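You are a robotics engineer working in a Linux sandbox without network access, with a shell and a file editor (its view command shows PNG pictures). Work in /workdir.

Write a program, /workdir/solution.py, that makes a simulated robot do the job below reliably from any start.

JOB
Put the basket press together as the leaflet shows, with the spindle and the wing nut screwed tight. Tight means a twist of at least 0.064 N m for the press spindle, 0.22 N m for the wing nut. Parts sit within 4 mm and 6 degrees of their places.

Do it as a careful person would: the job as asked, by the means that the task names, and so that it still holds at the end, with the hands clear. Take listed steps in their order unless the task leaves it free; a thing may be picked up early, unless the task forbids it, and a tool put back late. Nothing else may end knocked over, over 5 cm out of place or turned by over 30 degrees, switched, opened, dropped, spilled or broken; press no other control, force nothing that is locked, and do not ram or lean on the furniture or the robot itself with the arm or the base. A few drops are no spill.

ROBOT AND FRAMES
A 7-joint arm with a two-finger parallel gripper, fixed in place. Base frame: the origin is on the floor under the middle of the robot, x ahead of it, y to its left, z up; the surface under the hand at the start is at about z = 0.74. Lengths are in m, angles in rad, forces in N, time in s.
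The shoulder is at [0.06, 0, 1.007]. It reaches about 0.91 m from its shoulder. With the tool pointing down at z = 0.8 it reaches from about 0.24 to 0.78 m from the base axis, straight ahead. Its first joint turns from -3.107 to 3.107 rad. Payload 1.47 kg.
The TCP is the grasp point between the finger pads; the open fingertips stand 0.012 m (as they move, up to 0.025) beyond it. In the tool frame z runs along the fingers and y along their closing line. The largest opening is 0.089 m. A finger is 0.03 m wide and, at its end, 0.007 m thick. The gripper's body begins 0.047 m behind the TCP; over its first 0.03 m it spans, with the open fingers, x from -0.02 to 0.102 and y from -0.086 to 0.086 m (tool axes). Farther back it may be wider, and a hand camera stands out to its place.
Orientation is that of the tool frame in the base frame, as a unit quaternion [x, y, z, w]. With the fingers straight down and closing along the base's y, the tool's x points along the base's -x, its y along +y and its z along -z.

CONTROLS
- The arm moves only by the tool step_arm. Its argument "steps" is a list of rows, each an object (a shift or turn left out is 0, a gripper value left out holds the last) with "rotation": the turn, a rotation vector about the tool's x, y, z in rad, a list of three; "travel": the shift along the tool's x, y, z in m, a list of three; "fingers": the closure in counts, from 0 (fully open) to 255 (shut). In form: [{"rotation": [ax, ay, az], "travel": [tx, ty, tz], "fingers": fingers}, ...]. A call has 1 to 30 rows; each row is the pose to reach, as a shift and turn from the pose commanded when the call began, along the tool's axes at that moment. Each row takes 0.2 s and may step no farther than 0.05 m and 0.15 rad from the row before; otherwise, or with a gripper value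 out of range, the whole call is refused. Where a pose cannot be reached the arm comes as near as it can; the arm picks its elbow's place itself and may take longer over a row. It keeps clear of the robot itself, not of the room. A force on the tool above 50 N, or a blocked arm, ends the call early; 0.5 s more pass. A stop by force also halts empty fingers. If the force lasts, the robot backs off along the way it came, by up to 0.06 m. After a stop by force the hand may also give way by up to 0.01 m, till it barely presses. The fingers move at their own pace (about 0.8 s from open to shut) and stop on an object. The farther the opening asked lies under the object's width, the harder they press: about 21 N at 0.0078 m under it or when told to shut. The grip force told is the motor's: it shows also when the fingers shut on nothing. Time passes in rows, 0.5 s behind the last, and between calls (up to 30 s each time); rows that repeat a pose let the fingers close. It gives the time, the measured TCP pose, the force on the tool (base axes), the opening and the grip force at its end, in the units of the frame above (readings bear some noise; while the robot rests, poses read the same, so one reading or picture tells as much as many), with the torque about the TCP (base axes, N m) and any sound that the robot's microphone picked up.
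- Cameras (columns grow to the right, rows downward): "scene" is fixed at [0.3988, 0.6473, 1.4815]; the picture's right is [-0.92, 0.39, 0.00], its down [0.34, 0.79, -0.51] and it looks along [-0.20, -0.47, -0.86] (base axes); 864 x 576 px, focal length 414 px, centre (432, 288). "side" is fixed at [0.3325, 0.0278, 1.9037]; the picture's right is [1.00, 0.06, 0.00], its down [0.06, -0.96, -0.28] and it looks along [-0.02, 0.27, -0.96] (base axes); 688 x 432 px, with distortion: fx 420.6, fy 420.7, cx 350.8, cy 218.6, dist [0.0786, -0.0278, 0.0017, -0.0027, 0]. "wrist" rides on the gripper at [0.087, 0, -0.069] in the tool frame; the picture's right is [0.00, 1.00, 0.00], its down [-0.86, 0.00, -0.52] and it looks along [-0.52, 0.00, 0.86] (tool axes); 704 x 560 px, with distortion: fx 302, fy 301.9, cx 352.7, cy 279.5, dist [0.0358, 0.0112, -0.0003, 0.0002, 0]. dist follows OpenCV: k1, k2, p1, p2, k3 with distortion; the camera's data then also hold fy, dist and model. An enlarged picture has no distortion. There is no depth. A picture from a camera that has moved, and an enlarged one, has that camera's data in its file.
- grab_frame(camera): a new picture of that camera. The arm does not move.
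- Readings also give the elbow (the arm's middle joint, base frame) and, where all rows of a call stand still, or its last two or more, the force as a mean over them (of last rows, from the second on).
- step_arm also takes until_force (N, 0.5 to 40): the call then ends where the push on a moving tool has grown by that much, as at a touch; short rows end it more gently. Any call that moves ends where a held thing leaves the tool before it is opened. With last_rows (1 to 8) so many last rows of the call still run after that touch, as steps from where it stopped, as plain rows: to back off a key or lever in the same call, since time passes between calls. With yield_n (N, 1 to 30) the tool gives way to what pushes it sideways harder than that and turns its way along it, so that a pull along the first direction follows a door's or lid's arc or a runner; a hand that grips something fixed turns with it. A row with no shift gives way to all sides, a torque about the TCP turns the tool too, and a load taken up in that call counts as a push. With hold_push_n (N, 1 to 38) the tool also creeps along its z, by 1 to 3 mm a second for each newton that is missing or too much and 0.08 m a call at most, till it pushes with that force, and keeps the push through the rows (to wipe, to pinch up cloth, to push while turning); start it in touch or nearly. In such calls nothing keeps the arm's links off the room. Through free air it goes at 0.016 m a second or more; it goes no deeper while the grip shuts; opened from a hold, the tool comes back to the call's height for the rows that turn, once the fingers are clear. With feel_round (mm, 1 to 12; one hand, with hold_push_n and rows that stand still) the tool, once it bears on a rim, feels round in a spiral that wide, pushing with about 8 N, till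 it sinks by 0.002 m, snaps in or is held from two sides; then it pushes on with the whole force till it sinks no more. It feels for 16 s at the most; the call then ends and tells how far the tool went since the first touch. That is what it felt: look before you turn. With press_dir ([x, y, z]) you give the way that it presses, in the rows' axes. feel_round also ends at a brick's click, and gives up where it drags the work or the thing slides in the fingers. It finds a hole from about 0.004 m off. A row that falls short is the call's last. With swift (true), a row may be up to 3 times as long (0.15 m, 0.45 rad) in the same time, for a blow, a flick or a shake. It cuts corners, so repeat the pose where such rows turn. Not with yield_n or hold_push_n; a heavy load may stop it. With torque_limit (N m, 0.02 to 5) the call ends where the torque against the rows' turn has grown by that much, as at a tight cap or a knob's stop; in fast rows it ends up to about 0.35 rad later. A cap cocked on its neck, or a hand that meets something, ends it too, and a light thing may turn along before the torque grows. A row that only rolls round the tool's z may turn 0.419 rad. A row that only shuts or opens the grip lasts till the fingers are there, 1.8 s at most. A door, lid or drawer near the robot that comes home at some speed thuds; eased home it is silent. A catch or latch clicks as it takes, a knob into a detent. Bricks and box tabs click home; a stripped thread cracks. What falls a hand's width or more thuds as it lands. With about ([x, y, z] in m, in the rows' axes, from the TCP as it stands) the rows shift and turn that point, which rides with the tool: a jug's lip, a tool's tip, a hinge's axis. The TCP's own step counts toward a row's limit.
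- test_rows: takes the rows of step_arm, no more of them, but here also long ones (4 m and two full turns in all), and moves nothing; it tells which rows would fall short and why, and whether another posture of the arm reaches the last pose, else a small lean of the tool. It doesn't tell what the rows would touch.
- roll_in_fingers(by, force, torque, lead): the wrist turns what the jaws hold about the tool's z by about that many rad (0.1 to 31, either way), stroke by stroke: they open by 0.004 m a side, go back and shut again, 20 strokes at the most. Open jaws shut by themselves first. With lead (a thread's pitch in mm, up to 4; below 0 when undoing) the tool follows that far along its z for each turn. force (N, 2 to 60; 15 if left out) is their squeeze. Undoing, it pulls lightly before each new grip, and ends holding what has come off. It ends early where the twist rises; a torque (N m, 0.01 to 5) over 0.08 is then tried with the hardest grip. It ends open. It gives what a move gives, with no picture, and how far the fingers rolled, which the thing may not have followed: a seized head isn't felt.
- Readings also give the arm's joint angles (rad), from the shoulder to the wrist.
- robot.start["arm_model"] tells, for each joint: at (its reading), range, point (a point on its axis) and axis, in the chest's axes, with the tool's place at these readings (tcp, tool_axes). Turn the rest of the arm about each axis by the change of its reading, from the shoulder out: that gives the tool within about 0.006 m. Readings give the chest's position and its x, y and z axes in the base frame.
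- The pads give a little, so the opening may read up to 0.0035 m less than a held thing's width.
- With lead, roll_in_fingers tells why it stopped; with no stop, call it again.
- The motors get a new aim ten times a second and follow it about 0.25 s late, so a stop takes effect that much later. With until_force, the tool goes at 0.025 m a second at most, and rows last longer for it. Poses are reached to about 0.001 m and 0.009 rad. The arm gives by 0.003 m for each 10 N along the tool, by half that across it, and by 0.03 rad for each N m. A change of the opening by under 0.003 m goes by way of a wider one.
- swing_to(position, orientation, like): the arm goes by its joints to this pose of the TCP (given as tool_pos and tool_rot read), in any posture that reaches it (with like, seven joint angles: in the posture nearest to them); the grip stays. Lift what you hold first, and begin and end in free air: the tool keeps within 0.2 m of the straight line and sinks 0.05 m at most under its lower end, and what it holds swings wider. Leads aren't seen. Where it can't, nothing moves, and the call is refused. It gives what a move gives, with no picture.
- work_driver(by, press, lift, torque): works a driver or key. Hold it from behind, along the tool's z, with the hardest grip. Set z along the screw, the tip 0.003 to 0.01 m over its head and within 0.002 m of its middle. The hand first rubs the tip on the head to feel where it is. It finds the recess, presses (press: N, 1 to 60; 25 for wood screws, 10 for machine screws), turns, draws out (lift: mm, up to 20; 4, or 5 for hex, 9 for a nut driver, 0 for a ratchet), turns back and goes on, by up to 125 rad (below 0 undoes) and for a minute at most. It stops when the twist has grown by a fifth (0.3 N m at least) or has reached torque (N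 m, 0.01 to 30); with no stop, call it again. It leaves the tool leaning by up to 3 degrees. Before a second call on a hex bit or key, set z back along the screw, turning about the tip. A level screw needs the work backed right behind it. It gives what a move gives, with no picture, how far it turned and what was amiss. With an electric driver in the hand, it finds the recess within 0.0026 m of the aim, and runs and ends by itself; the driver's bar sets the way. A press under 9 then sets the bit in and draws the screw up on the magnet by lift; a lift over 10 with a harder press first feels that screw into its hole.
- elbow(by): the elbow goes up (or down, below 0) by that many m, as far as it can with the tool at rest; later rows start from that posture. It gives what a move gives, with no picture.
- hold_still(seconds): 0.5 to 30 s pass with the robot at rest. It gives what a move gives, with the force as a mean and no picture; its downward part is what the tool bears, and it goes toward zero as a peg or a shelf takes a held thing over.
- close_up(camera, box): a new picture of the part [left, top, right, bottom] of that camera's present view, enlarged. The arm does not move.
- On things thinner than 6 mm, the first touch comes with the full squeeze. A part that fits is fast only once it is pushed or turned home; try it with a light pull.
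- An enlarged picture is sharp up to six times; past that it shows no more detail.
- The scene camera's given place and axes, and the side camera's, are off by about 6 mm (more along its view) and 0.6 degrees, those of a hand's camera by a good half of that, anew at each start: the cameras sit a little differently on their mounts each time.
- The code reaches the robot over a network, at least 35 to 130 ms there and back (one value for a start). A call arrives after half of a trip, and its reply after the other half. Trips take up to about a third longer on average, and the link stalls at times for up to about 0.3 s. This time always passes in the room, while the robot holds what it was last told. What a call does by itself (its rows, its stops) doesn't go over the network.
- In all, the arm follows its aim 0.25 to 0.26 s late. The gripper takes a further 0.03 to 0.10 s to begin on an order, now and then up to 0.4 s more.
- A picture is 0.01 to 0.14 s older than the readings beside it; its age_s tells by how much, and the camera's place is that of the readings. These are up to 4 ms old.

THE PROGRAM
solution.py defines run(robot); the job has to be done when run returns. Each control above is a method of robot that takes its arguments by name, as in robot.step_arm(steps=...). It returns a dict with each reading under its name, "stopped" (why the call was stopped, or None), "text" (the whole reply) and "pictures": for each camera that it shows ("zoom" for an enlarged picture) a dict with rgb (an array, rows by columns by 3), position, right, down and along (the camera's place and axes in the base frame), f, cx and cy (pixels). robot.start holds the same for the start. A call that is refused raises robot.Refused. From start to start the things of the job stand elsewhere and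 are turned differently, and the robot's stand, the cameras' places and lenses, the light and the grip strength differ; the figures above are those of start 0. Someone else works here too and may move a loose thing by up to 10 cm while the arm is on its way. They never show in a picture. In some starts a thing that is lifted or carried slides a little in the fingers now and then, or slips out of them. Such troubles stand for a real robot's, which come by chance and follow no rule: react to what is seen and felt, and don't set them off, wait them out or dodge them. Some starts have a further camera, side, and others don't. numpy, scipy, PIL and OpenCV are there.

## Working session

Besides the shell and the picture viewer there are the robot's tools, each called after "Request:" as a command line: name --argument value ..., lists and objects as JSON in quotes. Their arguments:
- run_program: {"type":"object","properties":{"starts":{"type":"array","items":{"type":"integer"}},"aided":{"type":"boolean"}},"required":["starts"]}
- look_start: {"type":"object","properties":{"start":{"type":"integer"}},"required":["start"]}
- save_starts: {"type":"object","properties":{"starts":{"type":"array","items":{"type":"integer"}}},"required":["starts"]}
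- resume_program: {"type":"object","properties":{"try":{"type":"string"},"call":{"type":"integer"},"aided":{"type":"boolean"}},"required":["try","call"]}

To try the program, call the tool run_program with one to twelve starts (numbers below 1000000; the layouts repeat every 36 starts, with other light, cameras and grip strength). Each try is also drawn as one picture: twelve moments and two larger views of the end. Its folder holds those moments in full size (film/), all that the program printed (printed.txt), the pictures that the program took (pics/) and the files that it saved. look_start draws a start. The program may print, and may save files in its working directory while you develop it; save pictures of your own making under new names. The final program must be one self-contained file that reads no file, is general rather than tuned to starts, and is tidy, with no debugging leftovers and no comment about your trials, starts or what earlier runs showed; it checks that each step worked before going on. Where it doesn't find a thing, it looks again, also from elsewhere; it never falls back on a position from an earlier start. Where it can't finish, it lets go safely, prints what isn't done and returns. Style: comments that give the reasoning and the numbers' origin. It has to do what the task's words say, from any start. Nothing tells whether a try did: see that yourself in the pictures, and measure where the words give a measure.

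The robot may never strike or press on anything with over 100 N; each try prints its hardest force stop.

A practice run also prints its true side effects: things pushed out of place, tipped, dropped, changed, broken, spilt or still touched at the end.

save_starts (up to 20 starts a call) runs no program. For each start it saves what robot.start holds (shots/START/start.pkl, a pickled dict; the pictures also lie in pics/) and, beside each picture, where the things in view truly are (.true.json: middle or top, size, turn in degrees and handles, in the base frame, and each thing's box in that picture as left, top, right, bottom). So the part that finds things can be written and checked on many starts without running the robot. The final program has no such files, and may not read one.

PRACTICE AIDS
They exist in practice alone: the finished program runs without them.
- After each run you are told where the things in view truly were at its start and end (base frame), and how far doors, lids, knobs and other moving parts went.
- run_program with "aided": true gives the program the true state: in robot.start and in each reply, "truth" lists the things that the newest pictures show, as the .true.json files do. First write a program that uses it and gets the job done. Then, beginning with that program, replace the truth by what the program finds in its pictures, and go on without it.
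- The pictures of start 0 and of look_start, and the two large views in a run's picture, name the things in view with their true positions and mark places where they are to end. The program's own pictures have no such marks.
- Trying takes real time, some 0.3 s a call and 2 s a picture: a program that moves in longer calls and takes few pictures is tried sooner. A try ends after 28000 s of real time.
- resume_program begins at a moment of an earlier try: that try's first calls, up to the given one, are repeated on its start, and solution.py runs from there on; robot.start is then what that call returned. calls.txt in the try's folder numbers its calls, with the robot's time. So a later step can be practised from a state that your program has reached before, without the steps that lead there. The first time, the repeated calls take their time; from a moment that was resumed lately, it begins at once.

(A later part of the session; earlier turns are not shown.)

```bash
cd /workdir; ls; ls dev dev/src; wc -l dev/src/*.py; cat dev/build.py; cat dev/x9.py
```

```text
dev
pics
runs
shots
solution.py
start0
dev:
a.jpg
anyhow.pkl
b.jpg
base0.py
build.py
c.jpg
cal23.pkl
cases.py
d.jpg
d1.py
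devtail.py
e.jpg
e1.py
e10.py
e11.py
e12.py
e2.py
e3.py
e4.py
e5.py
e6.py
e7.py
e8.py
e9.py
ed.py
fit0.py
h.py
held.pkl
held_res.pkl
io0.py
kin0.py
last.sh
lastpics.py
leaf.png
lib.py
m_pan.py
m_rest.py
m_scene0.jpg
m_scene1.jpg
m_scene2.jpg
m_scene3.jpg
m_side0.jpg
m_side1.jpg
m_side2.jpg
m_side3.jpg
m_st.py
mont.py
pics.py
seated.pkl
show.py
slides.py
src
src_v1
src_v2
src_v3
src_v4
src_v5
src_v6
src_v7
src_v8
stats.py
t1.py
t10.py
t11.py
t12.py
t13.py
t14.py
t15.py
t16.py
t17.py
t18.py
t19.py
t2.py
t20.py
t21.py
t22.py
t23.py
t24.py
t25.py
t26.py
t27.py
t28.py
t29.py
t3.py
t30.py
t31.py
t32.py
t33.py
t34.py
t35.py
t36.py
t37.py
t38.py
t39.py
t4.py
t40.py
t41.py
t42.py
t43.py
t44.py
t45.py
t46.py
t47.py
t5.py
t6.py
t7.py
t8.py
t9.py
top23.jpg
top29.jpg
truth.py
x1.py
x10.py
x2.py
x3.py
x4.py
x5.py
x6.py
x7.py
x8.py
x9.py

dev/src:
10_geometry.py
20_parts.py
30_vision.py
40_bench.py
50_arm.py
60_plan.py
70_job.py
80_press.py
   191 dev/src/10_geometry.py
   265 dev/src/20_parts.py
   310 dev/src/30_vision.py
   291 dev/src/40_bench.py
   154 dev/src/50_arm.py
   335 dev/src/60_plan.py
   402 dev/src/70_job.py
   257 dev/src/80_press.py
  2205 total
"""build.py final | dev [RUN CALL] [x=experiment.py]"""
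import sys,glob,base64,re
src=''.join(open(f).read() for f in sorted(glob.glob('/workdir/dev/src/*.py')))
a=[x for x in sys.argv[1:] if not x.startswith('x=')]; xs=[x[2:] for x in sys.argv if x.startswith('x=')]
if a[0]=='final': src=''.join(l for l in src.splitlines(True) if not l.rstrip().endswith('#dev'))
else:
    blob=base64.b64encode(open(f'/workdir/runs/{a[1]}/state_{a[2]}.z','rb').read()).decode() if len(a)>1 else ''
    src+=f'\nRESUME={blob!r}\nRESUME_CALL={a[2] if len(a)>1 else 0}\n'+open('/workdir/dev/devtail.py').read()+''.join(open('/workdir/dev/'+x).read() for x in xs)
compile(src,'solution.py','exec'); open('/workdir/solution.py','w').write(src); print(len(src.splitlines()),'lines')

def experiment(job, goal):
    rng = np.random.default_rng(int(abs(job.arm.pose[:3, 3]).sum() * 1e5) + SEED)
    b, arm = job.bench, job.arm
    rest = [b.hoop, b.follower, b.spindle, *b.blocks, b.washer, b.nut]
    victims = [b.staves[k] for k in rng.choice(12, NSTAVES, replace=False)] + [rest[k] for k in rng.choice(7, NREST, replace=False)] + [b.disc] * (rng.random() < PDISC)
    step, travel, armed = arm.step, job.travel, [False]
    def travel2(T):
        armed[0] = job.held in victims and job.goal.base is b.pan
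        try: return travel(T)
        finally: armed[0] = False
    def step2(rows, **how):
        if not armed[0]: return step(rows, **how)
        armed[0] = False; thing = job.held; victims.remove(thing)
        k = rng.integers(len(rows)); rows = rows[:k + 5]
        steps = [dict(travel=row[:3, 3].tolist(), rotation=rotvec(row).tolist()) for row in rows]
        steps[k]['fingers'] = int(255 * (1 - (job.grip.width + 0.006) / OPEN))
        at = arm.pose @ rows[k] @ thing.seat
        arm.call('step_arm', steps=steps)
        arm.lift(0.02); arm.fingers(job.grip.width - 0.012)
        log('DROP', thing.name, k, at[:3, 3], 'from pan', apart(at, b.pan.pose))
        raise Mishap('dropped on purpose')
    arm.step, job.travel = step2, travel2
    steps = job.steps()[:-2]
    for n, (name, fn) in enumerate(steps):
        job.done = n
        if n < SKIP: continue
        if n > 2 and not victims: break
        try:
            job.persist(name, fn); job.fitted = b.within(b.pan)
        except GiveUp as why:
            log('LOST', name, why); print('LOST', name, why)
            if not name.startswith('stave'): return
            st = job.held or next((s for s in b.staves if s.base is None), None) or job.next_of(b.staves)
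            job.leave(); job.held = None; arm.pivot = np.zeros(3)
            b.staves.remove(st); st.put(upright((5, 5, TABLE)))
SEED, NSTAVES, NREST, PDISC = 0, 3, 3, 0.3
```

```bash
cd /workdir/dev/src; cat 10_geometry.py 20_parts.py 30_vision.py
```

```text
import collections
import contextlib
import copy
import functools
import itertools

import cv2
import numpy as np
from scipy.ndimage import distance_transform_edt, gaussian_filter1d, map_coordinates
from scipy.optimize import least_squares
from scipy.spatial.transform import Rotation

PI = np.pi
UP = np.array([0.0, 0.0, 1.0])


# ---------------------------------------------------------------------------
# Poses (4 x 4 matrices) and solids
# ---------------------------------------------------------------------------

def turn(axis, angle):
    """Rotation matrix about the x (0), y (1) or z (2) axis."""
    return Rotation.from_rotvec(np.eye(3)[axis] * angle).as_matrix()


def pose(p=(0, 0, 0), R=np.eye(3)):
    T = np.eye(4)
    T[:3, :3], T[:3, 3] = R, p
    return T


def upright(p, yaw=0.0):
    return pose(p, turn(2, yaw))


def spin(angle):
    return upright((0, 0, 0), angle)


def shifted(T, by):
    return pose(T[:3, 3] + by, T[:3, :3])


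def at_height(T, z):
    return shifted(T, (z - T[2, 3]) * UP)


def inverse(T):
    return pose(-T[:3, :3].T @ T[:3, 3], T[:3, :3].T)


def apply(T, points):
    return np.asarray(points) @ T[:3, :3].T + T[:3, 3]


def rotvec(R):
    return Rotation.from_matrix(R[:3, :3]).as_rotvec()


def yaw_of(T):
    return np.arctan2(T[1, 0] - T[0, 1], T[0, 0] + T[1, 1])


def lean_of(T):
    return np.arccos(np.clip(T[2, 2], -1, 1))


def wrap(angle, period=2 * PI):
    return (angle + period / 2) % period - period / 2


def level(angle):
    """Level unit vector with this heading."""
    return np.array([np.cos(angle), np.sin(angle), 0.0])


def length(v):
    return np.linalg.norm(v, axis=-1)


def apart(A, B):
    """Level distance between two poses."""
    return length(A[:2, 3] - B[:2, 3])


def close(A, B, shift, angle):
    """Whether two poses differ by less than this shift and this angle."""
    return length(A[:3, 3] - B[:3, 3]) < shift and length(rotvec(inverse(A) @ B)) < angle


def ramp(x, low, high):
    return np.clip((x - low) / (high - low), 0, 1)


CUBE = np.array(list(itertools.product((-1, 1), repeat=3)))
DRUM = np.array([level(k * PI / 8) + z * UP for k in range(16) for z in (-1, 1)])


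class Solids:
    """A set of boxes and tubes, for clearances and for what hides what.

    Each has a pose, three half sizes and, for a tube, the radius of the middle of its wall (below 0
    for a box); the first half size of a tube is half its wall. skin holds points on the surfaces.
    """

    def __init__(self, poses=(), halves=(), radii=(), skin=()):
        self.poses, self.halves = np.reshape(poses, (-1, 4, 4)), np.reshape(halves, (-1, 3))
        self.radii, self.skin = np.reshape(radii, -1), np.reshape(skin, (-1, 3))

    def __add__(self, other):
        return joined([self, other])

    def at(self, T):
        return Solids(T @ self.poses, self.halves, self.radii, apply(T, self.skin))

    def lowest(self, T):
        """The height of the lowest point, with the set at T."""
        return (self.skin @ T[2, :3]).min() + T[2, 3]

    def near(self, points, within):
        """Those solids that may come within this distance of the points."""
        centres = self.poses[:, :3, 3]
        sizes = self.halves + np.maximum(self.radii, 0)[:, None] * [1, 1, 0]
        reach = np.einsum('nij,nj->ni', abs(self.poses[:, :3, :3]), sizes) + within
        keep = ((centres + reach > points.min(0)) & (centres - reach < points.max(0))).all(1)
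        return Solids(self.poses[keep], self.halves[keep], self.radii[keep])

    def distance(self, points):
        """Distance of each point from the nearest solid, below 0 inside one."""
        local = self.poses[:, :3, :3].transpose(0, 2, 1) @ (points.T - self.poses[:, :3, 3:])
        tubes = self.radii >= 0
        local[tubes, 0] = np.sqrt(local[tubes, 0] ** 2 + local[tubes, 1] ** 2) - self.radii[tubes, None]
        local[tubes, 1] = 0
        out = abs(local) - self.halves[..., None]
        return (np.sqrt((np.maximum(out, 0) ** 2).sum(1)) + np.minimum(out.max(1), 0)).min(0, initial=1)

    def gap(self, other, most=0.03):
        """The least distance from another set, or most if it is more."""
        for one, points in ((self, other.skin), (other, self.skin)):
            if len(one.skin):
                points = points[((points > one.skin.min(0) - most) & (points < one.skin.max(0) + most)).all(1)]
                if len(points):
                    most = min(most, one.near(points, most).distance(points).min())
        return most

    def hide(self, points, eye):
        """Which of the points can't be seen from eye: each ray is walked in steps that skip no solid."""
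        solids = self.near(np.vstack([points, eye]), 0)
        ways = length(eye - points)
        rays = (eye - points) / ways[:, None]
        gone = np.full(len(points), 0.002)
        hidden = np.zeros(len(points), bool)
        for _ in range(40):
            live = ~hidden & (gone < ways)
            gap = solids.distance(points[live] + gone[live, None] * rays[live])
            hidden[live] = gap < -0.0002
            gone[live] += np.maximum(gap, 0.0015)
        return hidden

    def corners(self):
        """For each solid, the points that span its hull."""
        for T, half, radius in zip(self.poses, self.halves, self.radii):
            yield apply(T, CUBE * half if radius < 0 else DRUM * [radius + half[0], radius + half[0], half[2]])


def joined(sets):
    sets = [Solids(), *sets]
    return Solids(*(np.concatenate([getattr(one, name) for one in sets])
                    for name in ('poses', 'halves', 'radii', 'skin')))


def spaced(low, high, pitch=0.012):
    return np.linspace(low, high, int(np.ceil((high - low) / pitch)) + 1)


def spans(ranges):
    """Rows of a lower and an upper bound; a single number stands for minus and plus that."""
    return np.array([(-one, one) if np.isscalar(one) else sorted(one) for one in ranges])


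def box(xs, ys, zs):
    bounds = spans([xs, ys, zs])
    grid = np.array(list(itertools.product(*(spaced(*pair) for pair in bounds))))
    return Solids(pose(bounds.mean(1)), np.ptp(bounds, axis=1) / 2, -1, grid[(grid[..., None] == bounds).any((1, 2))])


def tube(radius, bottom, top, bore=0.0):
    wall = (radius - bore) / 2 if bore else radius
    skin = [r * level(angle) + z * UP for r in spaced(bore, radius) for z in spaced(bottom, top)
            if r == radius or z in (bottom, top) for angle in np.linspace(0, 2 * PI, int(r * 600) + 6)]
    return Solids(pose((bottom + top) / 2 * UP), (wall, wall, (top - bottom) / 2), radius - wall, skin)


# ---------------------------------------------------------------------------
# The kit. Sizes were measured in enlarged pictures; each part's origin is the middle of its
# underside, with z up as the leaflet shows it.
# ---------------------------------------------------------------------------

TABLE = 0.74                       # as the task gives it; the calibration corrects what is seen of it
FLOOR = 0.045                      # of the pan, above the table
SOCKET_RING, SOCKET_TOP = 0.062, 0.067
STAVE_SHOULDER, STAVE_TOP = 0.094, 0.110
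RACK_FLOOR, RACK_TOP = 0.006, 0.028
RACK_HOLES = [(0.046 * (i - 2.5), y) for i in range(6) for y in (-0.032, 0.032)]
STAND_FLOOR, STAND_TOP = 0.004, 0.040
SPINDLE_LENGTH, TAPER, CHAMFER = 0.196, 0.006, 0.003      # it is tapered at its top, chamfered at its foot
BORE = 0.0088                      # radius of the holes that go over the spindle, under their chamfers
ROUNDED = 0.0007                   # by so much a rounded corner shifts the edge that one sees
PITCH = 0.003                      # of the spindle's thread
SPINDLE_LOOSE, SPINDLE_HOME = 0.0403, 0.0293       # the height of its foot in the pan, set in and screwed down
NUT_LOOSE = 0.2103                 # the height of the wing nut where the thread begins
SURE = 0.5                         # a part's edges find a support of 0.6 to 0.9 where it is, up to 0.45 in clutter


def circle(radius, z, ridge=False):
    """Samples of an edge: a row for each, with its place, its direction and whether it is a bright line."""
    angles = np.linspace(0, 2 * PI, int(np.clip(radius * 1500, 20, 100)), endpoint=False)
    c, s, one = np.cos(angles), np.sin(angles), np.ones_like(angles)
    return np.c_[radius * c, radius * s, z * one, -s, c, 0 * one, ridge * one]


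def line(*corners, pitch=0.004, ridge=False):
    """Samples of the straight edges from corner to corner."""
    rows = []
    for a, b in zip(np.array(corners[:-1], float), np.array(corners[1:], float)):
        count = max(2, int(length(b - a) / pitch))
        for share in np.arange(1, count + 1) / (count + 1):
            rows.append(np.r_[a + share * (b - a), (b - a) / length(b - a), ridge])
    return np.array(rows)


def frame(x, y, z, **how):
    return line((-x, -y, z), (x, -y, z), (x, y, z), (-x, y, z), (-x, -y, z), **how)


def posts(x, y, bottom, top, **how):
    return np.vstack([line((i, j, bottom), (i, j, top), **how) for i in (-x, x) for j in (-y, y)])


def moved(edges, T):
    return np.c_[apply(T, edges[:, :3]), edges[:, 3:6] @ T[:3, :3].T, edges[:, 6]]


def both_ways(edges):
    return np.vstack([edges, moved(edges, spin(PI))])


class Shape:
    """A part's solids and edges, and how to spot it: by its colour at the height of its main face.

    flanks are round walls (radius and height of the lower rim, then of the upper), whose outline depends
    on the view; period is the turn after which the part looks the same (0: it is round); blur is what it
    takes to make its outline smooth; sure is the support above which it is taken to be there.
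    """

    def __init__(self, solids, edges, colour, face, flanks=(), period=0.0, blur=0.0005, sure=SURE):
        self.solids, self.edges, self.flanks, self.period = solids, np.vstack(edges), flanks, period
        self.colour, self.face, self.blur, self.sure = colour, face, blur, sure
        self.radius, self.height = length(solids.skin[:, :2]).max(), solids.skin[:, 2].max()
        self.outline = Solids(solids.poses, solids.halves + UP, solids.radii)      # as it is seen from above, at z = 0
        self.standing, self.rest = self, np.eye(4)

    def edges_from(self, eye):
        edges = [self.edges]
        for lower, bottom, upper, top in self.flanks:
            at_eye = lower + (upper - lower) * (eye[2] - bottom) / (top - bottom)
            if abs(at_eye) < length(eye[:2]):
                for angle in np.arctan2(eye[1], eye[0]) + np.arccos(at_eye / length(eye[:2])) * np.array([1, -1]):
                    edges.append(line(lower * level(angle) + bottom * UP, upper * level(angle) + top * UP,
                                      pitch=0.004 if lower == upper else 0.001))
        return np.vstack(edges)


class Fallen(Shape):
    """A long part that lies along x with its foot ahead, turned by roll about its length.

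    rest is the frame of the standing part in this one.
    """

    def __init__(self, standing, roll, width, height, colour, **more):
        rest = pose((standing.height / 2, 0, height / 2), turn(1, -PI / 2) @ turn(2, roll))
        super().__init__(standing.solids.at(rest), [moved(standing.edges, rest)], colour, height, period=PI, **more)
        self.outline = self.solids.at(pose(-height / 2 * UP))
        self.standing, self.rest, self.width = standing, rest, width

    def edges_from(self, eye):
        return moved(self.standing.edges_from(apply(inverse(self.rest), eye)), self.rest)


def socket_pose(k):
    """Of a stave in socket k, in the pan's frame, whose x points along the spout."""
    return spin(k * PI / 6) @ upright((SOCKET_RING, 0, FLOOR), PI / 2)


def ring_shape(radius, height, colour):
    return Shape(tube(radius, 0, height),
                 [circle(radius, height - ROUNDED), circle(radius, ROUNDED), circle(BORE, height - 0.0018)],
                 colour, height, [(radius, 0, radius, height)])


PAN = Shape(
    tube(0.098, 0, FLOOR - 0.002) + tube(0.1, 0.04, 0.059, bore=0.0958) + box((0.1, 0.124), 0.012, (0, 0.056))
    + tube(0.0708, 0.04, SOCKET_TOP - 0.001, bore=0.0535)
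    + joined(box((0.085, 0.106), 0.012, (0, 0.02)).at(spin(foot)) for foot in (PI / 3, PI, -PI / 3)),
    [circle(0.1, 0.059), circle(0.0958, 0.059), circle(0.0083, FLOOR - 0.001)]
    + [moved(frame(0.0132, 0.0082, SOCKET_TOP - FLOOR, pitch=0.006, ridge=True), socket_pose(k)) for k in range(12)],
    'red', 0.055, period=2 * PI)
DISC = Shape(
    tube(0.0505, 0, 0.003) + tube(0.014, 0, 0.024),
    [circle(0.0505, 0), circle(0.0505, 0.003), circle(0.014, 0.024 - ROUNDED), circle(BORE, 0.022)],
    'bright', 0.003, [(0.014, 0.003, 0.014, 0.024)])
FOLLOWER = Shape(
    tube(0.054, 0, 0.016) + tube(0.021, 0, 0.074),
    [circle(0.054, 0.016), circle(0.054, ROUNDED), circle(0.021, 0.074 - ROUNDED), circle(BORE, 0.072)],
    'wood', 0.016, [(0.021, 0.016, 0.021, 0.074)])
BLOCK = ring_shape(0.026, 0.022, 'brown')
WASHER = ring_shape(0.0188, 0.012, 'yellow')
HOOP = Shape(
    tube(0.069, 0, 0.015, bore=0.066) + box((0.069, 0.098), 0.007, (0.002, 0.013))
    + box((-0.098, -0.069), 0.007, (0.002, 0.013)),
    [circle(radius, z) for radius in (0.066, 0.069) for z in (0, 0.015)]
    + [both_ways(line((0.07, -0.007, z), (0.098, -0.007, z), (0.098, 0.007, z), (0.07, 0.007, z), pitch=0.003))
       for z in (0.002, 0.013)],
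    'dark', 0.008, period=PI)
WING = [(0.015, 0.024), (0.032, 0.04), (0.044, 0.04), (0.044, 0.028)]       # a wing's back, from the hub outward
NUT = Shape(
    tube(0.015, 0, 0.026) + box(0.03, 0.004, (0.008, 0.024)) + box((0.032, 0.044), 0.004, (0.026, 0.04))
    + box((-0.044, -0.032), 0.004, (0.026, 0.04)),
    [circle(0.015, 0.026 - ROUNDED), circle(0.0084, 0.026), circle(0.015, ROUNDED)]
    + [both_ways(line(*[(x, y, z) for x, z in WING], pitch=0.003)) for y in (-0.004, 0.004)]
    + [both_ways(line((0.044, -0.004, 0.04), (0.044, 0.004, 0.04), pitch=0.002))],
    'red', 0.028, [(0.015, 0, 0.015, 0.026)], period=PI)
STAVE = Shape(      # the foot is chamfered for 3 mm, the tenon for its last 6 mm
    box(0.011, 0.006, (0.003, STAVE_SHOULDER)) + box(0.011, 0.0025, (STAVE_SHOULDER, 0.104))
    + box(0.009, 0.001, (0, STAVE_TOP)),
    [posts(0.011, 0.006, 0.003, STAVE_SHOULDER, pitch=0.006), frame(0.011, 0.006, 0.003, pitch=0.002),
     frame(0.011, 0.006, STAVE_SHOULDER, pitch=0.003), frame(0.009, 0.001, STAVE_TOP, pitch=0.004)]
    + [line((0.011 * i, 0.0025 * j, STAVE_SHOULDER), (0.011 * i, 0.0025 * j, 0.104), (0.009 * i, 0.001 * j, STAVE_TOP),
            pitch=0.002) for i in (-1, 1) for j in (-1, 1)],
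    'brown', STAVE_SHOULDER, period=PI)
RACK = Shape(
    box(0.143, 0.055, (0, RACK_TOP)),
    [frame(0.143, 0.055, z, pitch=0.008) for z in (0, RACK_TOP)]
    + [moved(frame(0.012, 0.007, RACK_TOP, pitch=0.006), pose((*hole, 0))) for hole in RACK_HOLES],
    'wood', RACK_TOP, period=PI)
STAND = Shape(
    box(0.04, 0.04, (0, STAND_TOP)),
    [frame(0.04, 0.04, 0), frame(0.04, 0.04, STAND_TOP), posts(0.04, 0.04, 0, STAND_TOP)],
    'wood', STAND_TOP, period=PI / 2)
< truncated lines 350-496 >
        """Pixels to the metre at this point."""
        return self.f / max(0.03, (point - self.eye) @ self.camera[:3, 2])

    def normals(self, edges):
        along = self.pixels(edges[..., :3] + 1e-4 * edges[..., 3:6]) - self.pixels(edges[..., :3])
        return along[..., ::-1] * [-1, 1] / (length(along)[..., None] + 1e-12)

    def octave(self, point, blur):
        """The octave of blur that comes nearest to so many metres at this point."""
        return int(np.clip(np.round(np.log2(blur * self.scale(point))), 0, 3))

    def slope(self, octave):
        """The structure tensor (xx, xy, yy) of the picture, blurred by 2 ** octave pixels."""
        if octave not in self.slopes:
            image = cv2.GaussianBlur(self.image, (0, 0), 2.0 ** octave)
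            down, right = np.gradient(image * 2.0 ** octave, axis=(0, 1))
            tensor = np.dstack([(right * right).sum(2), (right * down).sum(2), (down * down).sum(2)])
            self.slopes[octave] = cv2.GaussianBlur(tensor, (0, 0), 0.7 * 2.0 ** octave)
        return self.slopes[octave]

    def mask(self, solids, grown):
        """The pixels that these solids cover, and so many more all round."""
        mask = np.zeros(self.size[::-1], 'u1')
        for corners in solids.corners():
            if ((corners - self.eye) @ self.camera[:3, 2]).min() > 0:
                cv2.fillConvexPoly(mask, cv2.convexHull(np.clip(self.pixels(corners), -1e4, 1e4).astype('i4')), 1)
        return cv2.dilate(mask, np.ones((2 * grown + 1,) * 2)) > 0


def sample(image, pixels):
    """The image at these pixels (an array with one or two leading axes), 0 outside."""
    grid = np.atleast_3d(pixels.astype('f4').T).T if pixels.ndim < 3 else pixels.astype('f4')
    values = cv2.remap(image, np.ascontiguousarray(grid), None, cv2.INTER_LINEAR)
    return values.reshape(pixels.shape[:-1] + image.shape[2:])


def seen_edges(shape, T, view, others):
    """The part's edges (in its own frame) that the view shows when it stands at T."""
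    edges = shape.edges_from(apply(inverse(T), view.eye))
    edges = edges[view.shows(view.pixels(apply(T, edges[:, :3])))]
    if not len(edges):
        return edges
    return edges[~(shape.solids.at(T) + others + view.hand).hide(apply(T, edges[:, :3]), view.eye)]


def edges_in(views, shape, T, others):
    """Pairs of a view and the edges that it shows, for the views that show any."""
    seen = [(view, seen_edges(shape, T, view, others)) for view in views]
    return [(view, edges) for view, edges in seen if len(edges)]


def find_edges(view, edges, within):
    """For each edge sample, the offset (pixels, along its normal) and strength of the picture's edge there."""
    pixels, normals = view.pixels(edges[:, :3]), view.normals(edges)
    steps = np.arange(-within - 3, within + 3.01, 0.5)
    across = pixels[:, None] + steps[:, None] * normals[:, None]
    along = normals[:, None, ::-1] * [-1, 1]
    # Plain values here: on logarithms a blurred edge would seem shifted to its dark side.
    profile = sum(sample(view.rgb, across + k * along) for k in (-1.5, 0, 1.5))
    profile /= profile.mean(1, keepdims=True) + 1e-6
    light = profile.mean(2)
    strength = length(np.gradient(np.dstack([light, 1.5 * np.diff(profile)]), 0.5, axis=1))
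    ridge = gaussian_filter1d(light, 1.5, axis=1) - gaussian_filter1d(light, 4, axis=1)
    strength = np.where(edges[:, 6:] > 0, np.maximum(ridge, 0), strength)
    left, middle, right = strength[:, :-2], strength[:, 1:-1], strength[:, 2:]
    steps = steps[1:-1]
    peaks = (middle >= left) & (middle >= right) & (abs(steps) <= within)
    best = (np.sqrt(middle) * peaks * np.exp(-0.5 * (steps / within) ** 2)).argmax(1)[:, None]
    a, b, c, peak = (np.take_along_axis(x, best, 1)[:, 0] for x in (left, middle, right, peaks))
    offset = steps[best[:, 0]] + 0.5 * np.clip(0.5 * (a - c) / (a - 2 * b + c - 1e-9), -1, 1)
    return pixels + offset[:, None] * normals, normals, b * peak * view.shows(pixels)


def nudged(T, step, frame):
    """T shifted and turned by step: six numbers, along and about the axes of frame."""
    return frame @ pose(step[:3], Rotation.from_rotvec(step[3:6]).as_matrix()) @ inverse(frame) @ T


def agreement(view, edges, shifts, octave):
    """For each shift and edge sample, how well the picture has an edge of that direction there (-1 to 1).

    It saturates, so a faint edge counts nearly as a strong one, and grain or clutter gives 0 on average.
    """
    xx, xy, yy = sample(view.slope(octave), view.pixels(edges[..., :3] + shifts[:, None])).transpose(2, 0, 1)
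    x, y = np.moveaxis(view.normals(edges), -1, 0)
    return (2 * (x * x * xx + 2 * x * y * xy + y * y * yy) - xx - yy) / (xx + yy + (2 * FAINT) ** 2)


def search(shape, T, views, others, ranges, frame=None, step=0.002):
    """Try all poses on a grid within six ranges of T; the one whose edges lie best on the pictures'."""
    frame = pose(T[:3, 3]) if frame is None else frame
    extent = apply(inverse(frame) @ T, shape.edges[:, :3])
    levers = [1, 1, 1] + [length(np.cross(axis, extent)).max() for axis in np.eye(3)]
    grids = [np.linspace(low, high, 2 * int(np.ceil((high - low) / 2 * lever / step)) + 1)
             for (low, high), lever in zip(spans(ranges), levers)]
    shifts = np.array(list(itertools.product(*grids[:3]))) @ frame[:3, :3].T
    seen = [(view, edges[::1 + len(edges) // 400]) for view, edges in edges_in(views, shape, T, others)]
    best, best_score = T, 0
    for turns in itertools.product(*grids[3:]):
        turned, score = nudged(T, np.r_[0, 0, 0, turns], frame), np.zeros(len(shifts))
        for view, edges in seen:
            score += agreement(view, moved(edges, turned), shifts, view.octave(T[:3, 3], 0.6 * step)).sum(1)
        if score.max() > best_score:
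            best, best_score = shifted(turned, shifts[score.argmax()]), score.max()
    return best


def support_of(shape, T, seen):
    """How well the pictures bear out the edges seen of a part at T: 0 for none, 1 for all of them."""
    scores = [agreement(view, moved(edges, T), np.zeros((1, 3)), view.octave(T[:3, 3], shape.blur))[0]
              for view, edges in seen]
    return sum(score.sum() for score in scores) / max(25, sum(map(len, scores)))


def refine(shape, T, views, others, free, frame=None, within=0.003, error=None):
    """Fit the part's edges to the pictures. free says how far each of the pose's six numbers may well be off.

    Returns the pose and its support. With error (changed in place), the camera's seat on its mount is fitted too.
    """
    frame = pose(T[:3, 3]) if frame is None else frame
    spreads = np.r_[free, [0.005] * 3 + [0.01] * 3] if error is not None else np.array(free, float)
    used = np.flatnonzero(spreads)
    total = np.zeros(len(spreads))

    def misses(step, found):
        if error is not None:
            for view in views:
                view.correct(error + step[6:])
        moved_to = nudged(T, step, frame)
        return np.concatenate([((view.pixels(apply(moved_to, edges[:, :3])) - pixels) * normals).sum(1)
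                               for (view, edges), (pixels, normals, _) in zip(seen, found)])

    for share in (1, 0.7, 0.5, 0.35, 0.25, 0.2, 0.2):
        if share in (1, 0.5):
            seen = edges_in(views, shape, T, others)
        if not seen:
            return T, 0.0
        widths = [max(1.5, share * within * view.scale(T[:3, 3])) for view, _ in seen]
        found = [find_edges(view, moved(edges, T), width) for (view, edges), width in zip(seen, widths)]
        strong = np.concatenate([strength > FAINT for _, _, strength in found])
        width = np.concatenate([np.full(len(edges), w) for (_, edges), w in zip(seen, widths)])
        miss = misses(0 * total, found)
        slopes = np.array([(misses(1e-6 * np.eye(len(total))[i], found) - miss) / 1e-6 for i in used]).T
        prior = np.diag(4 / spreads[used] ** 2)      # neighbouring samples err alike, so each counts for less
        step = np.zeros(len(total))
        for _ in range(5):
            weights = strong / (1 + ((miss + slopes @ step[used]) / (0.35 * width)) ** 2)
            step[used] = -np.linalg.solve(slopes.T @ (slopes * weights[:, None]) + prior,
                                          slopes.T @ (weights * miss) + prior @ total[used])
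        T, total = nudged(T, step, frame), total + step
        if error is not None:
            error += step[6:]
    return T, support_of(shape, T, seen)


def likeliest(fits, gain):
    """Of these fits, the likeliest first, a later one is believed only if its support is better by gain."""
    return fits[np.argmax([support - k * gain for k, (_, support) in enumerate(fits)])]


def colours_of(view, table):
    """How much each pixel looks like each of the kit's colours, from its tint against the table's.

    In log(R/G), log(G/B) from the table's: red paint (0.5 and up, 0.1), brass (0.2, 0.5 and up), oak
    (0.35, 0.4), pale wood (0.19, 0.2), floor and leaflet (0.12, 0.12 at most), steel (0, 0).
    """
    if view.colours is None:
        light, a, b = (view.image - np.r_[0, table].astype('f4')).transpose(2, 0, 1)
        hand = view.mask(view.hand, 4)
        tint = np.maximum(abs(a), abs(b))
        grey = ((tint < 0.04) & ~hand).astype('f4')
        grey *= abs(light - np.median(light[grey > 0] if grey.any() else light)) < 0.3
        span = (view.size // 8 | 1).tolist()
        lighter = light - cv2.blur(light * grey, span) / (cv2.blur(grey, span) + 1e-6)
        red, yellow = ramp(a - b, 0.18, 0.3), ramp(b - a, 0.14, 0.26)
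        warm = np.minimum(a, b) * (1 - red) * (1 - yellow)
        # A thread's shading runs both along and across it; a seam's or an edge's only across.
        xx, xy, yy = cv2.GaussianBlur(view.slope(0), (0, 0), 1.5).transpose(2, 0, 1)
        crossed = np.sqrt(np.maximum(xx + yy - np.hypot(xx - yy, 2 * xy), 0) / 2)
        view.colours = dict(
            seen=~hand, red=red, yellow=yellow, wood=ramp(warm, 0.115, 0.15), brown=ramp(warm, 0.21, 0.27),
            bright=ramp(lighter, 0.06, 0.16) * ramp(-tint, -0.13, -0.09),
            dark=ramp(-lighter, 0.1, 0.4) * ramp(-tint, -0.13, -0.09),
            rough=ramp(crossed, 0.4 * FAINT, 0.9 * FAINT) * ramp(-tint, -0.13, -0.09),
            bare=ramp(-tint, -0.06, -0.04) * (abs(lighter) < 0.25))
        view.colours = {name: (values * ~hand).astype('f4') for name, values in view.colours.items()}
    return view.colours


CELL = 0.003       # of the maps of the table
MAP_X, MAP_Y = np.arange(-0.3, 1.15, CELL), np.arange(-1.0, 1.1, CELL)     # all that the arm could reach in front


def map_of(views, table, colour, z, hiding):
    """The mean of a colour over the views, on the level plane at z, where the hiding solids don't cover it."""
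    points = np.dstack(np.meshgrid(MAP_X, MAP_Y, [z], indexing='ij')).reshape(len(MAP_X), len(MAP_Y), 3)
    total, count = 0, 0
    for view in views:
        colours = colours_of(view, table)
        seen = colours['seen'] * ~view.mask(hiding, 3)
        values = sample(np.dstack([colours[colour] * seen, seen]), view.pixels(points))
        total, count = total + values[..., 0], count + values[..., 1]
    return total / np.maximum(count, 0.5)


def candidates(shape, views, table, hiding, likely, z=TABLE, count=4):
    """Poses at height z at which the part's colour fills its outline and stops there: (score, pose), the best first.

    likely weighs the map's cells.
    """
    colour = map_of(views, table, shape.colour, z + shape.face, hiding)
    steps = np.arange(-int(shape.radius / CELL) - 8, int(shape.radius / CELL) + 9) * CELL
    cells = np.array(list(itertools.product(steps, steps, [0])))
    yaws = np.arange(0, shape.period, max(0.1, 0.008 / shape.radius)) if 0 < shape.period <= PI else [0.0]
    scores = []
    for yaw in yaws:
        gap = shape.outline.at(spin(yaw)).distance(cells).reshape(len(steps), -1)
        inside, around = gap < 0.001, (gap > 0.007) & (gap < 0.02)
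        scores.append(cv2.filter2D(colour, -1, inside / inside.sum() - around / around.sum()))
    score, turned = np.max(scores, 0) * likely, np.argmax(scores, 0)
    found = []
    while len(found) < count and score.max() > 0.2:
        i, j = np.unravel_index(score.argmax(), score.shape)
        found.append((score[i, j], upright((MAP_X[i], MAP_Y[j], z), yaws[turned[i, j]])))
        score[np.hypot(MAP_X[:, None] - MAP_X[i], MAP_Y - MAP_Y[j]) < min(shape.radius + 0.01, 0.07)] = 0
    return found


GRAIN = 0.004      # of the voxels in which a fallen part is looked for


def guesses(shape, views, voxels, stain):
    """Poses in any attitude at which a part fills the stained voxels and has its edges on the pictures'.

    Many are drawn at random; ever fewer of the best are then bettered in ever smaller random steps.
    Returns the best that differ, as (score, pose).
    """
    random, middle = np.random.default_rng(0), pose(shape.height / 2 * UP)
    body = random.uniform(shape.solids.skin.min(0), shape.solids.skin.max(0), (5000, 3))
    body = apply(inverse(middle), body[shape.solids.distance(body) < 0][:48])
    edges = moved(random.permutation(shape.edges)[:100], inverse(middle))
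    levers = np.array([length(np.cross(axis, body)).max() for axis in np.eye(3)])

    def scores(R, p, blur):
        R, p = R.transpose(0, 2, 1), p[:, None]
        score = map_coordinates(stain, ((body @ R + p - voxels[0, 0, 0]) / GRAIN).T, order=1, cval=-2).mean(0)
        for view in views if blur else []:
            posed = np.dstack([edges[:, :3] @ R + p, edges[:, 3:6] @ R])
            score += agreement(view, posed, np.zeros((1, 3)), view.octave(p[0, 0], blur)).mean(1) / len(views)
        return score

    weights = np.maximum(stain.ravel(), 0.001) ** 3
    R = Rotation.from_quat(random.normal(size=(100000, 4))).as_matrix()
    p = random.choice(voxels.reshape(-1, 3), len(R), p=weights / weights.sum())
    p -= np.einsum('nij,nj->ni', R, random.choice(body, len(R)))
    best = scores(R, p, 0)
    for count, step, blur in (5000, 0.006, 0), (2500, 0.004, 0.003), (800, 0.002, 0.0015), (250, 0.001, 0.001):
        keep = np.argsort(-best)[:count]
        R, p, best = R[keep], p[keep], scores(R[keep], p[keep], blur)
        for _ in range(30):
            turns, shifts = step * random.uniform(0, 1.4, (count, 1)) * random.normal(size=(2, count, 3))
            turned = R @ Rotation.from_rotvec(turns / levers).as_matrix()
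            score = scores(turned, p + shifts, blur)
            better = score > best
            R[better], p[better], best[better] = turned[better], (p + shifts)[better], score[better]
    found, telling = [], slice(0 if shape.period else 2, 3)        # the axes that tell two attitudes apart
    for k in np.argsort(-best):
        if all(length(p[k] - p[i]) > 0.005 or abs(np.diag(R[k].T @ R[i]))[telling].min() < 0.96 for i in found):
            found.append(k)
    return [(best[k], pose(p[k], R[k]) @ inverse(middle)) for k in found[:8]]
```

```bash
cd /workdir/dev/src; sed -n 155,265p 20_parts.py; sed -n 1,42p 30_vision.py
```

```text
STAND = Shape(
    box(0.04, 0.04, (0, STAND_TOP)),
    [frame(0.04, 0.04, 0), frame(0.04, 0.04, STAND_TOP), posts(0.04, 0.04, 0, STAND_TOP)],
    'wood', STAND_TOP, period=PI / 2)
SPINDLE = Shape(
    tube(0.0079, CHAMFER, SPINDLE_LENGTH - TAPER) + tube(0.0045, 0, SPINDLE_LENGTH),
    [circle(0.0049, SPINDLE_LENGTH), circle(0.0049, 0), circle(0.0079, CHAMFER)], 'bright', SPINDLE_LENGTH,
    [(0.0079, CHAMFER, 0.0079, SPINDLE_LENGTH - TAPER), (0.0079, SPINDLE_LENGTH - TAPER, 0.0049, SPINDLE_LENGTH)])
# Grey on grey, the outline of the spindle is faint when it lies on the table.
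FALLEN_SPINDLE = Fallen(SPINDLE, 0, 0.016, 0.016, 'rough', blur=2 / 3 * PITCH, sure=0.85 * SURE)
FALLEN = [Fallen(STAVE, PI / 2, 0.022, 0.012, 'brown'), Fallen(STAVE, 0, 0.012, 0.022, 'brown'), FALLEN_SPINDLE]


def spindle_end(taper):
    """The outline of the last 9 mm of the fallen spindle, with the end's face at the origin and facing x."""
    side = [(0, 0.0049, 0), *((-back, radius, 0) for back, radius
                              in zip(np.arange(taper, 0.0091, PITCH / 2), itertools.cycle((0.0079, 0.0067))))]
    return line(*(np.array(side[::-1]) * [1, -1, 1]), *side, pitch=0.0005)


# ---------------------------------------------------------------------------
# The hand and the arm
# ---------------------------------------------------------------------------

SHOULDER = np.array([0.06, 0.0, 1.007])
OPEN = 0.089
PINCH = 0.003      # the pads press hardest so far behind the fingertips: about this point a held part swings
FLIP = np.diag([1.0, -1.0, -1.0])
# The wrist camera in the tool frame, as the task gives it: its axes are right, down and along.
MOUNT = pose((0.0867, 0, -0.0693), np.array([[0, 1, 0], [-0.8556, 0, -0.5176], [-0.5176, 0, 0.8556]]).T)
PICTURE, FOCUS = (704, 560), 302
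# From arm_model: the wrist's centre lies so far behind the TCP and so far aside; the two links' lengths.
WRIST_BACK, WRIST_ASIDE, UPPER_ARM, FOREARM = 0.247, 0.076, 0.298, 0.351


def fingertip(width):
    """How far the fingertips stand beyond the TCP: they ride on links of 55 mm (12 mm open, 25 mm shut)."""
    return np.sqrt(0.055 ** 2 - (0.0355 - (OPEN - width) / 2) ** 2) - 0.030


# A finger from its tip on back, in stretches: half its breadth, its thickness, and where the stretch begins and ends.
PADS = ((0.015, 0.007, 0, 0.02), (0.015, 0.013, 0.02, 0.038))
LINKS = ((0.018, 0.034, 0.038, 0.07),)                     # with room to spare
LINKS_AS_SEEN = ((0.015, 0.013, 0.038, 0.048), (0.014, 0.018, 0.048, 0.054), (0.014, 0.026, 0.054, 0.06),
                 (0.014, 0.042, 0.06, 0.075))


@functools.lru_cache(None)
def finger_solids(width, links=LINKS):
    """Both fingers in the tool frame."""
    tip = fingertip(width)
    return joined(box(half, (side * width / 2, side * (width / 2 + thick)), (tip - front, tip - back))
                  for side in (-1, 1) for half, thick, front, back in PADS + links)


PALM_AS_SEEN = box((-0.02, 0.021), 0.06, (-0.044, -0.09))
# The palm, the camera with its bracket, the gripper's body with the housing on its back, and the wrist.
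HAND = (box((-0.02, 0.04), 0.06, (-0.047, -0.09)) + box((0.04, 0.108), 0.05, (-0.047, -0.105))
        + box((-0.065, 0.045), 0.055, (-0.09, -0.15)) + tube(0.05, -0.29, -0.15))


def hand_pose(p, yaw, tilt=0.0):
    """Fingers down, the camera on the side that yaw points to; a tilt swings the fingertips that way."""
    return pose(p, turn(2, yaw) @ FLIP @ turn(1, tilt))


def polar(p):
    """Distance and heading of a point from the arm's first axis."""
    return length(p[:2] - SHOULDER[:2]), np.arctan2(p[1] - SHOULDER[1], p[0] - SHOULDER[0])


def cartesian(distance, heading, z):
    return SHOULDER * [1, 1, 0] + distance * level(heading) + z * UP


def wrist_of(T):
    behind = T[:3, 3] - WRIST_BACK * T[:3, 2]
    out = behind - SHOULDER
    out -= (out @ T[:3, 2]) * T[:3, 2]
    return behind - WRIST_ASIDE * out / length(out)


def slack(T):
    """How much farther the arm could stretch at this pose."""
    return UPPER_ARM + FOREARM - length(wrist_of(T) - SHOULDER)


def forearm_line(T):
    """Points along the forearm, with the elbow up."""
    wrist = wrist_of(T)
    span = min(length(wrist - SHOULDER), UPPER_ARM + FOREARM - 1e-6)
    along = (wrist - SHOULDER) / length(wrist - SHOULDER)
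    across = UP - along[2] * along
    ahead = (span ** 2 + UPPER_ARM ** 2 - FOREARM ** 2) / (2 * span)
    elbow = SHOULDER + ahead * along + np.sqrt(max(0, UPPER_ARM ** 2 - ahead ** 2)) * across / length(across)
    return np.linspace(wrist, elbow, 12)


def roll_of(T):
    """How far the hand is turned against the arm, anticlockwise from above; 0 with the camera outward."""
    return wrap(yaw_of(T[:3, :3] @ FLIP) - polar(T[:3, 3])[1])


def to_joint_like(T):
    """A pose as distance, heading, height, roll and lean: straight lines in these suit the arm."""
    (distance, heading), roll = polar(T[:3, 3]), roll_of(T)
    return np.r_[distance, heading, T[2, 3], roll, rotvec(turn(2, -heading - roll) @ T[:3, :3] @ FLIP)]


def from_joint_like(c):
    return pose(cartesian(*c[:3]), turn(2, c[1] + c[3]) @ Rotation.from_rotvec(c[4:]).as_matrix() @ FLIP)


# ---------------------------------------------------------------------------
# Seeing: colours say roughly where a part is, its edges say exactly
# ---------------------------------------------------------------------------

FAINT = 0.012      # the weakest edge that counts, in log brightness a pixel: some three times the grain


class View:
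    """A picture of the wrist camera. error (shift, turn) is how the camera really sits on its mount."""

    def __init__(self, picture, width, error):
        axes = np.array([picture['right'], picture['down'], picture['along']]).T
        self.told = pose(picture['position'], Rotation.from_matrix(axes).as_matrix())
        self.tool = self.told @ inverse(MOUNT)
        self.pinch = apply(self.tool, (fingertip(width) - PINCH) * UP)
        self.f = picture['f']
        self.centre = np.array([picture['cx'], picture['cy']]) - 0.5
        self.size = np.array(picture['rgb'].shape[1::-1])
        self.hand = (finger_solids(round(width, 3), LINKS_AS_SEEN) + PALM_AS_SEEN).at(self.tool)
        # Logarithms make the light's strength and cast mere offsets; the 10 calms the grain in dark places.
        self.rgb = cv2.GaussianBlur(picture['rgb'].astype('f4'), (0, 0), 0.8) + 10
        red, green, blue = np.log(self.rgb).transpose(2, 0, 1)
        self.image = np.dstack([(red + green + blue) / 3, red - green, green - blue])
        self.slopes, self.colours = {}, None
        self.correct(error)

    def correct(self, error):
        self.camera = self.told @ pose(error[:3], Rotation.from_rotvec(error[3:]).as_matrix())
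        self.eye = self.camera[:3, 3]

    def pixels(self, points):
        local = (points - self.eye) @ self.camera[:3, :3]
        return local[..., :2] / np.maximum(local[..., 2:], 1e-3) * self.f + self.centre

    def shows(self, pixels):
        return ((pixels > 3) & (pixels < self.size - 4)).all(-1)

    def scale(self, point):
        """Pixels to the metre at this point."""
        return self.f / max(0.03, (point - self.eye) @ self.camera[:3, 2])
```

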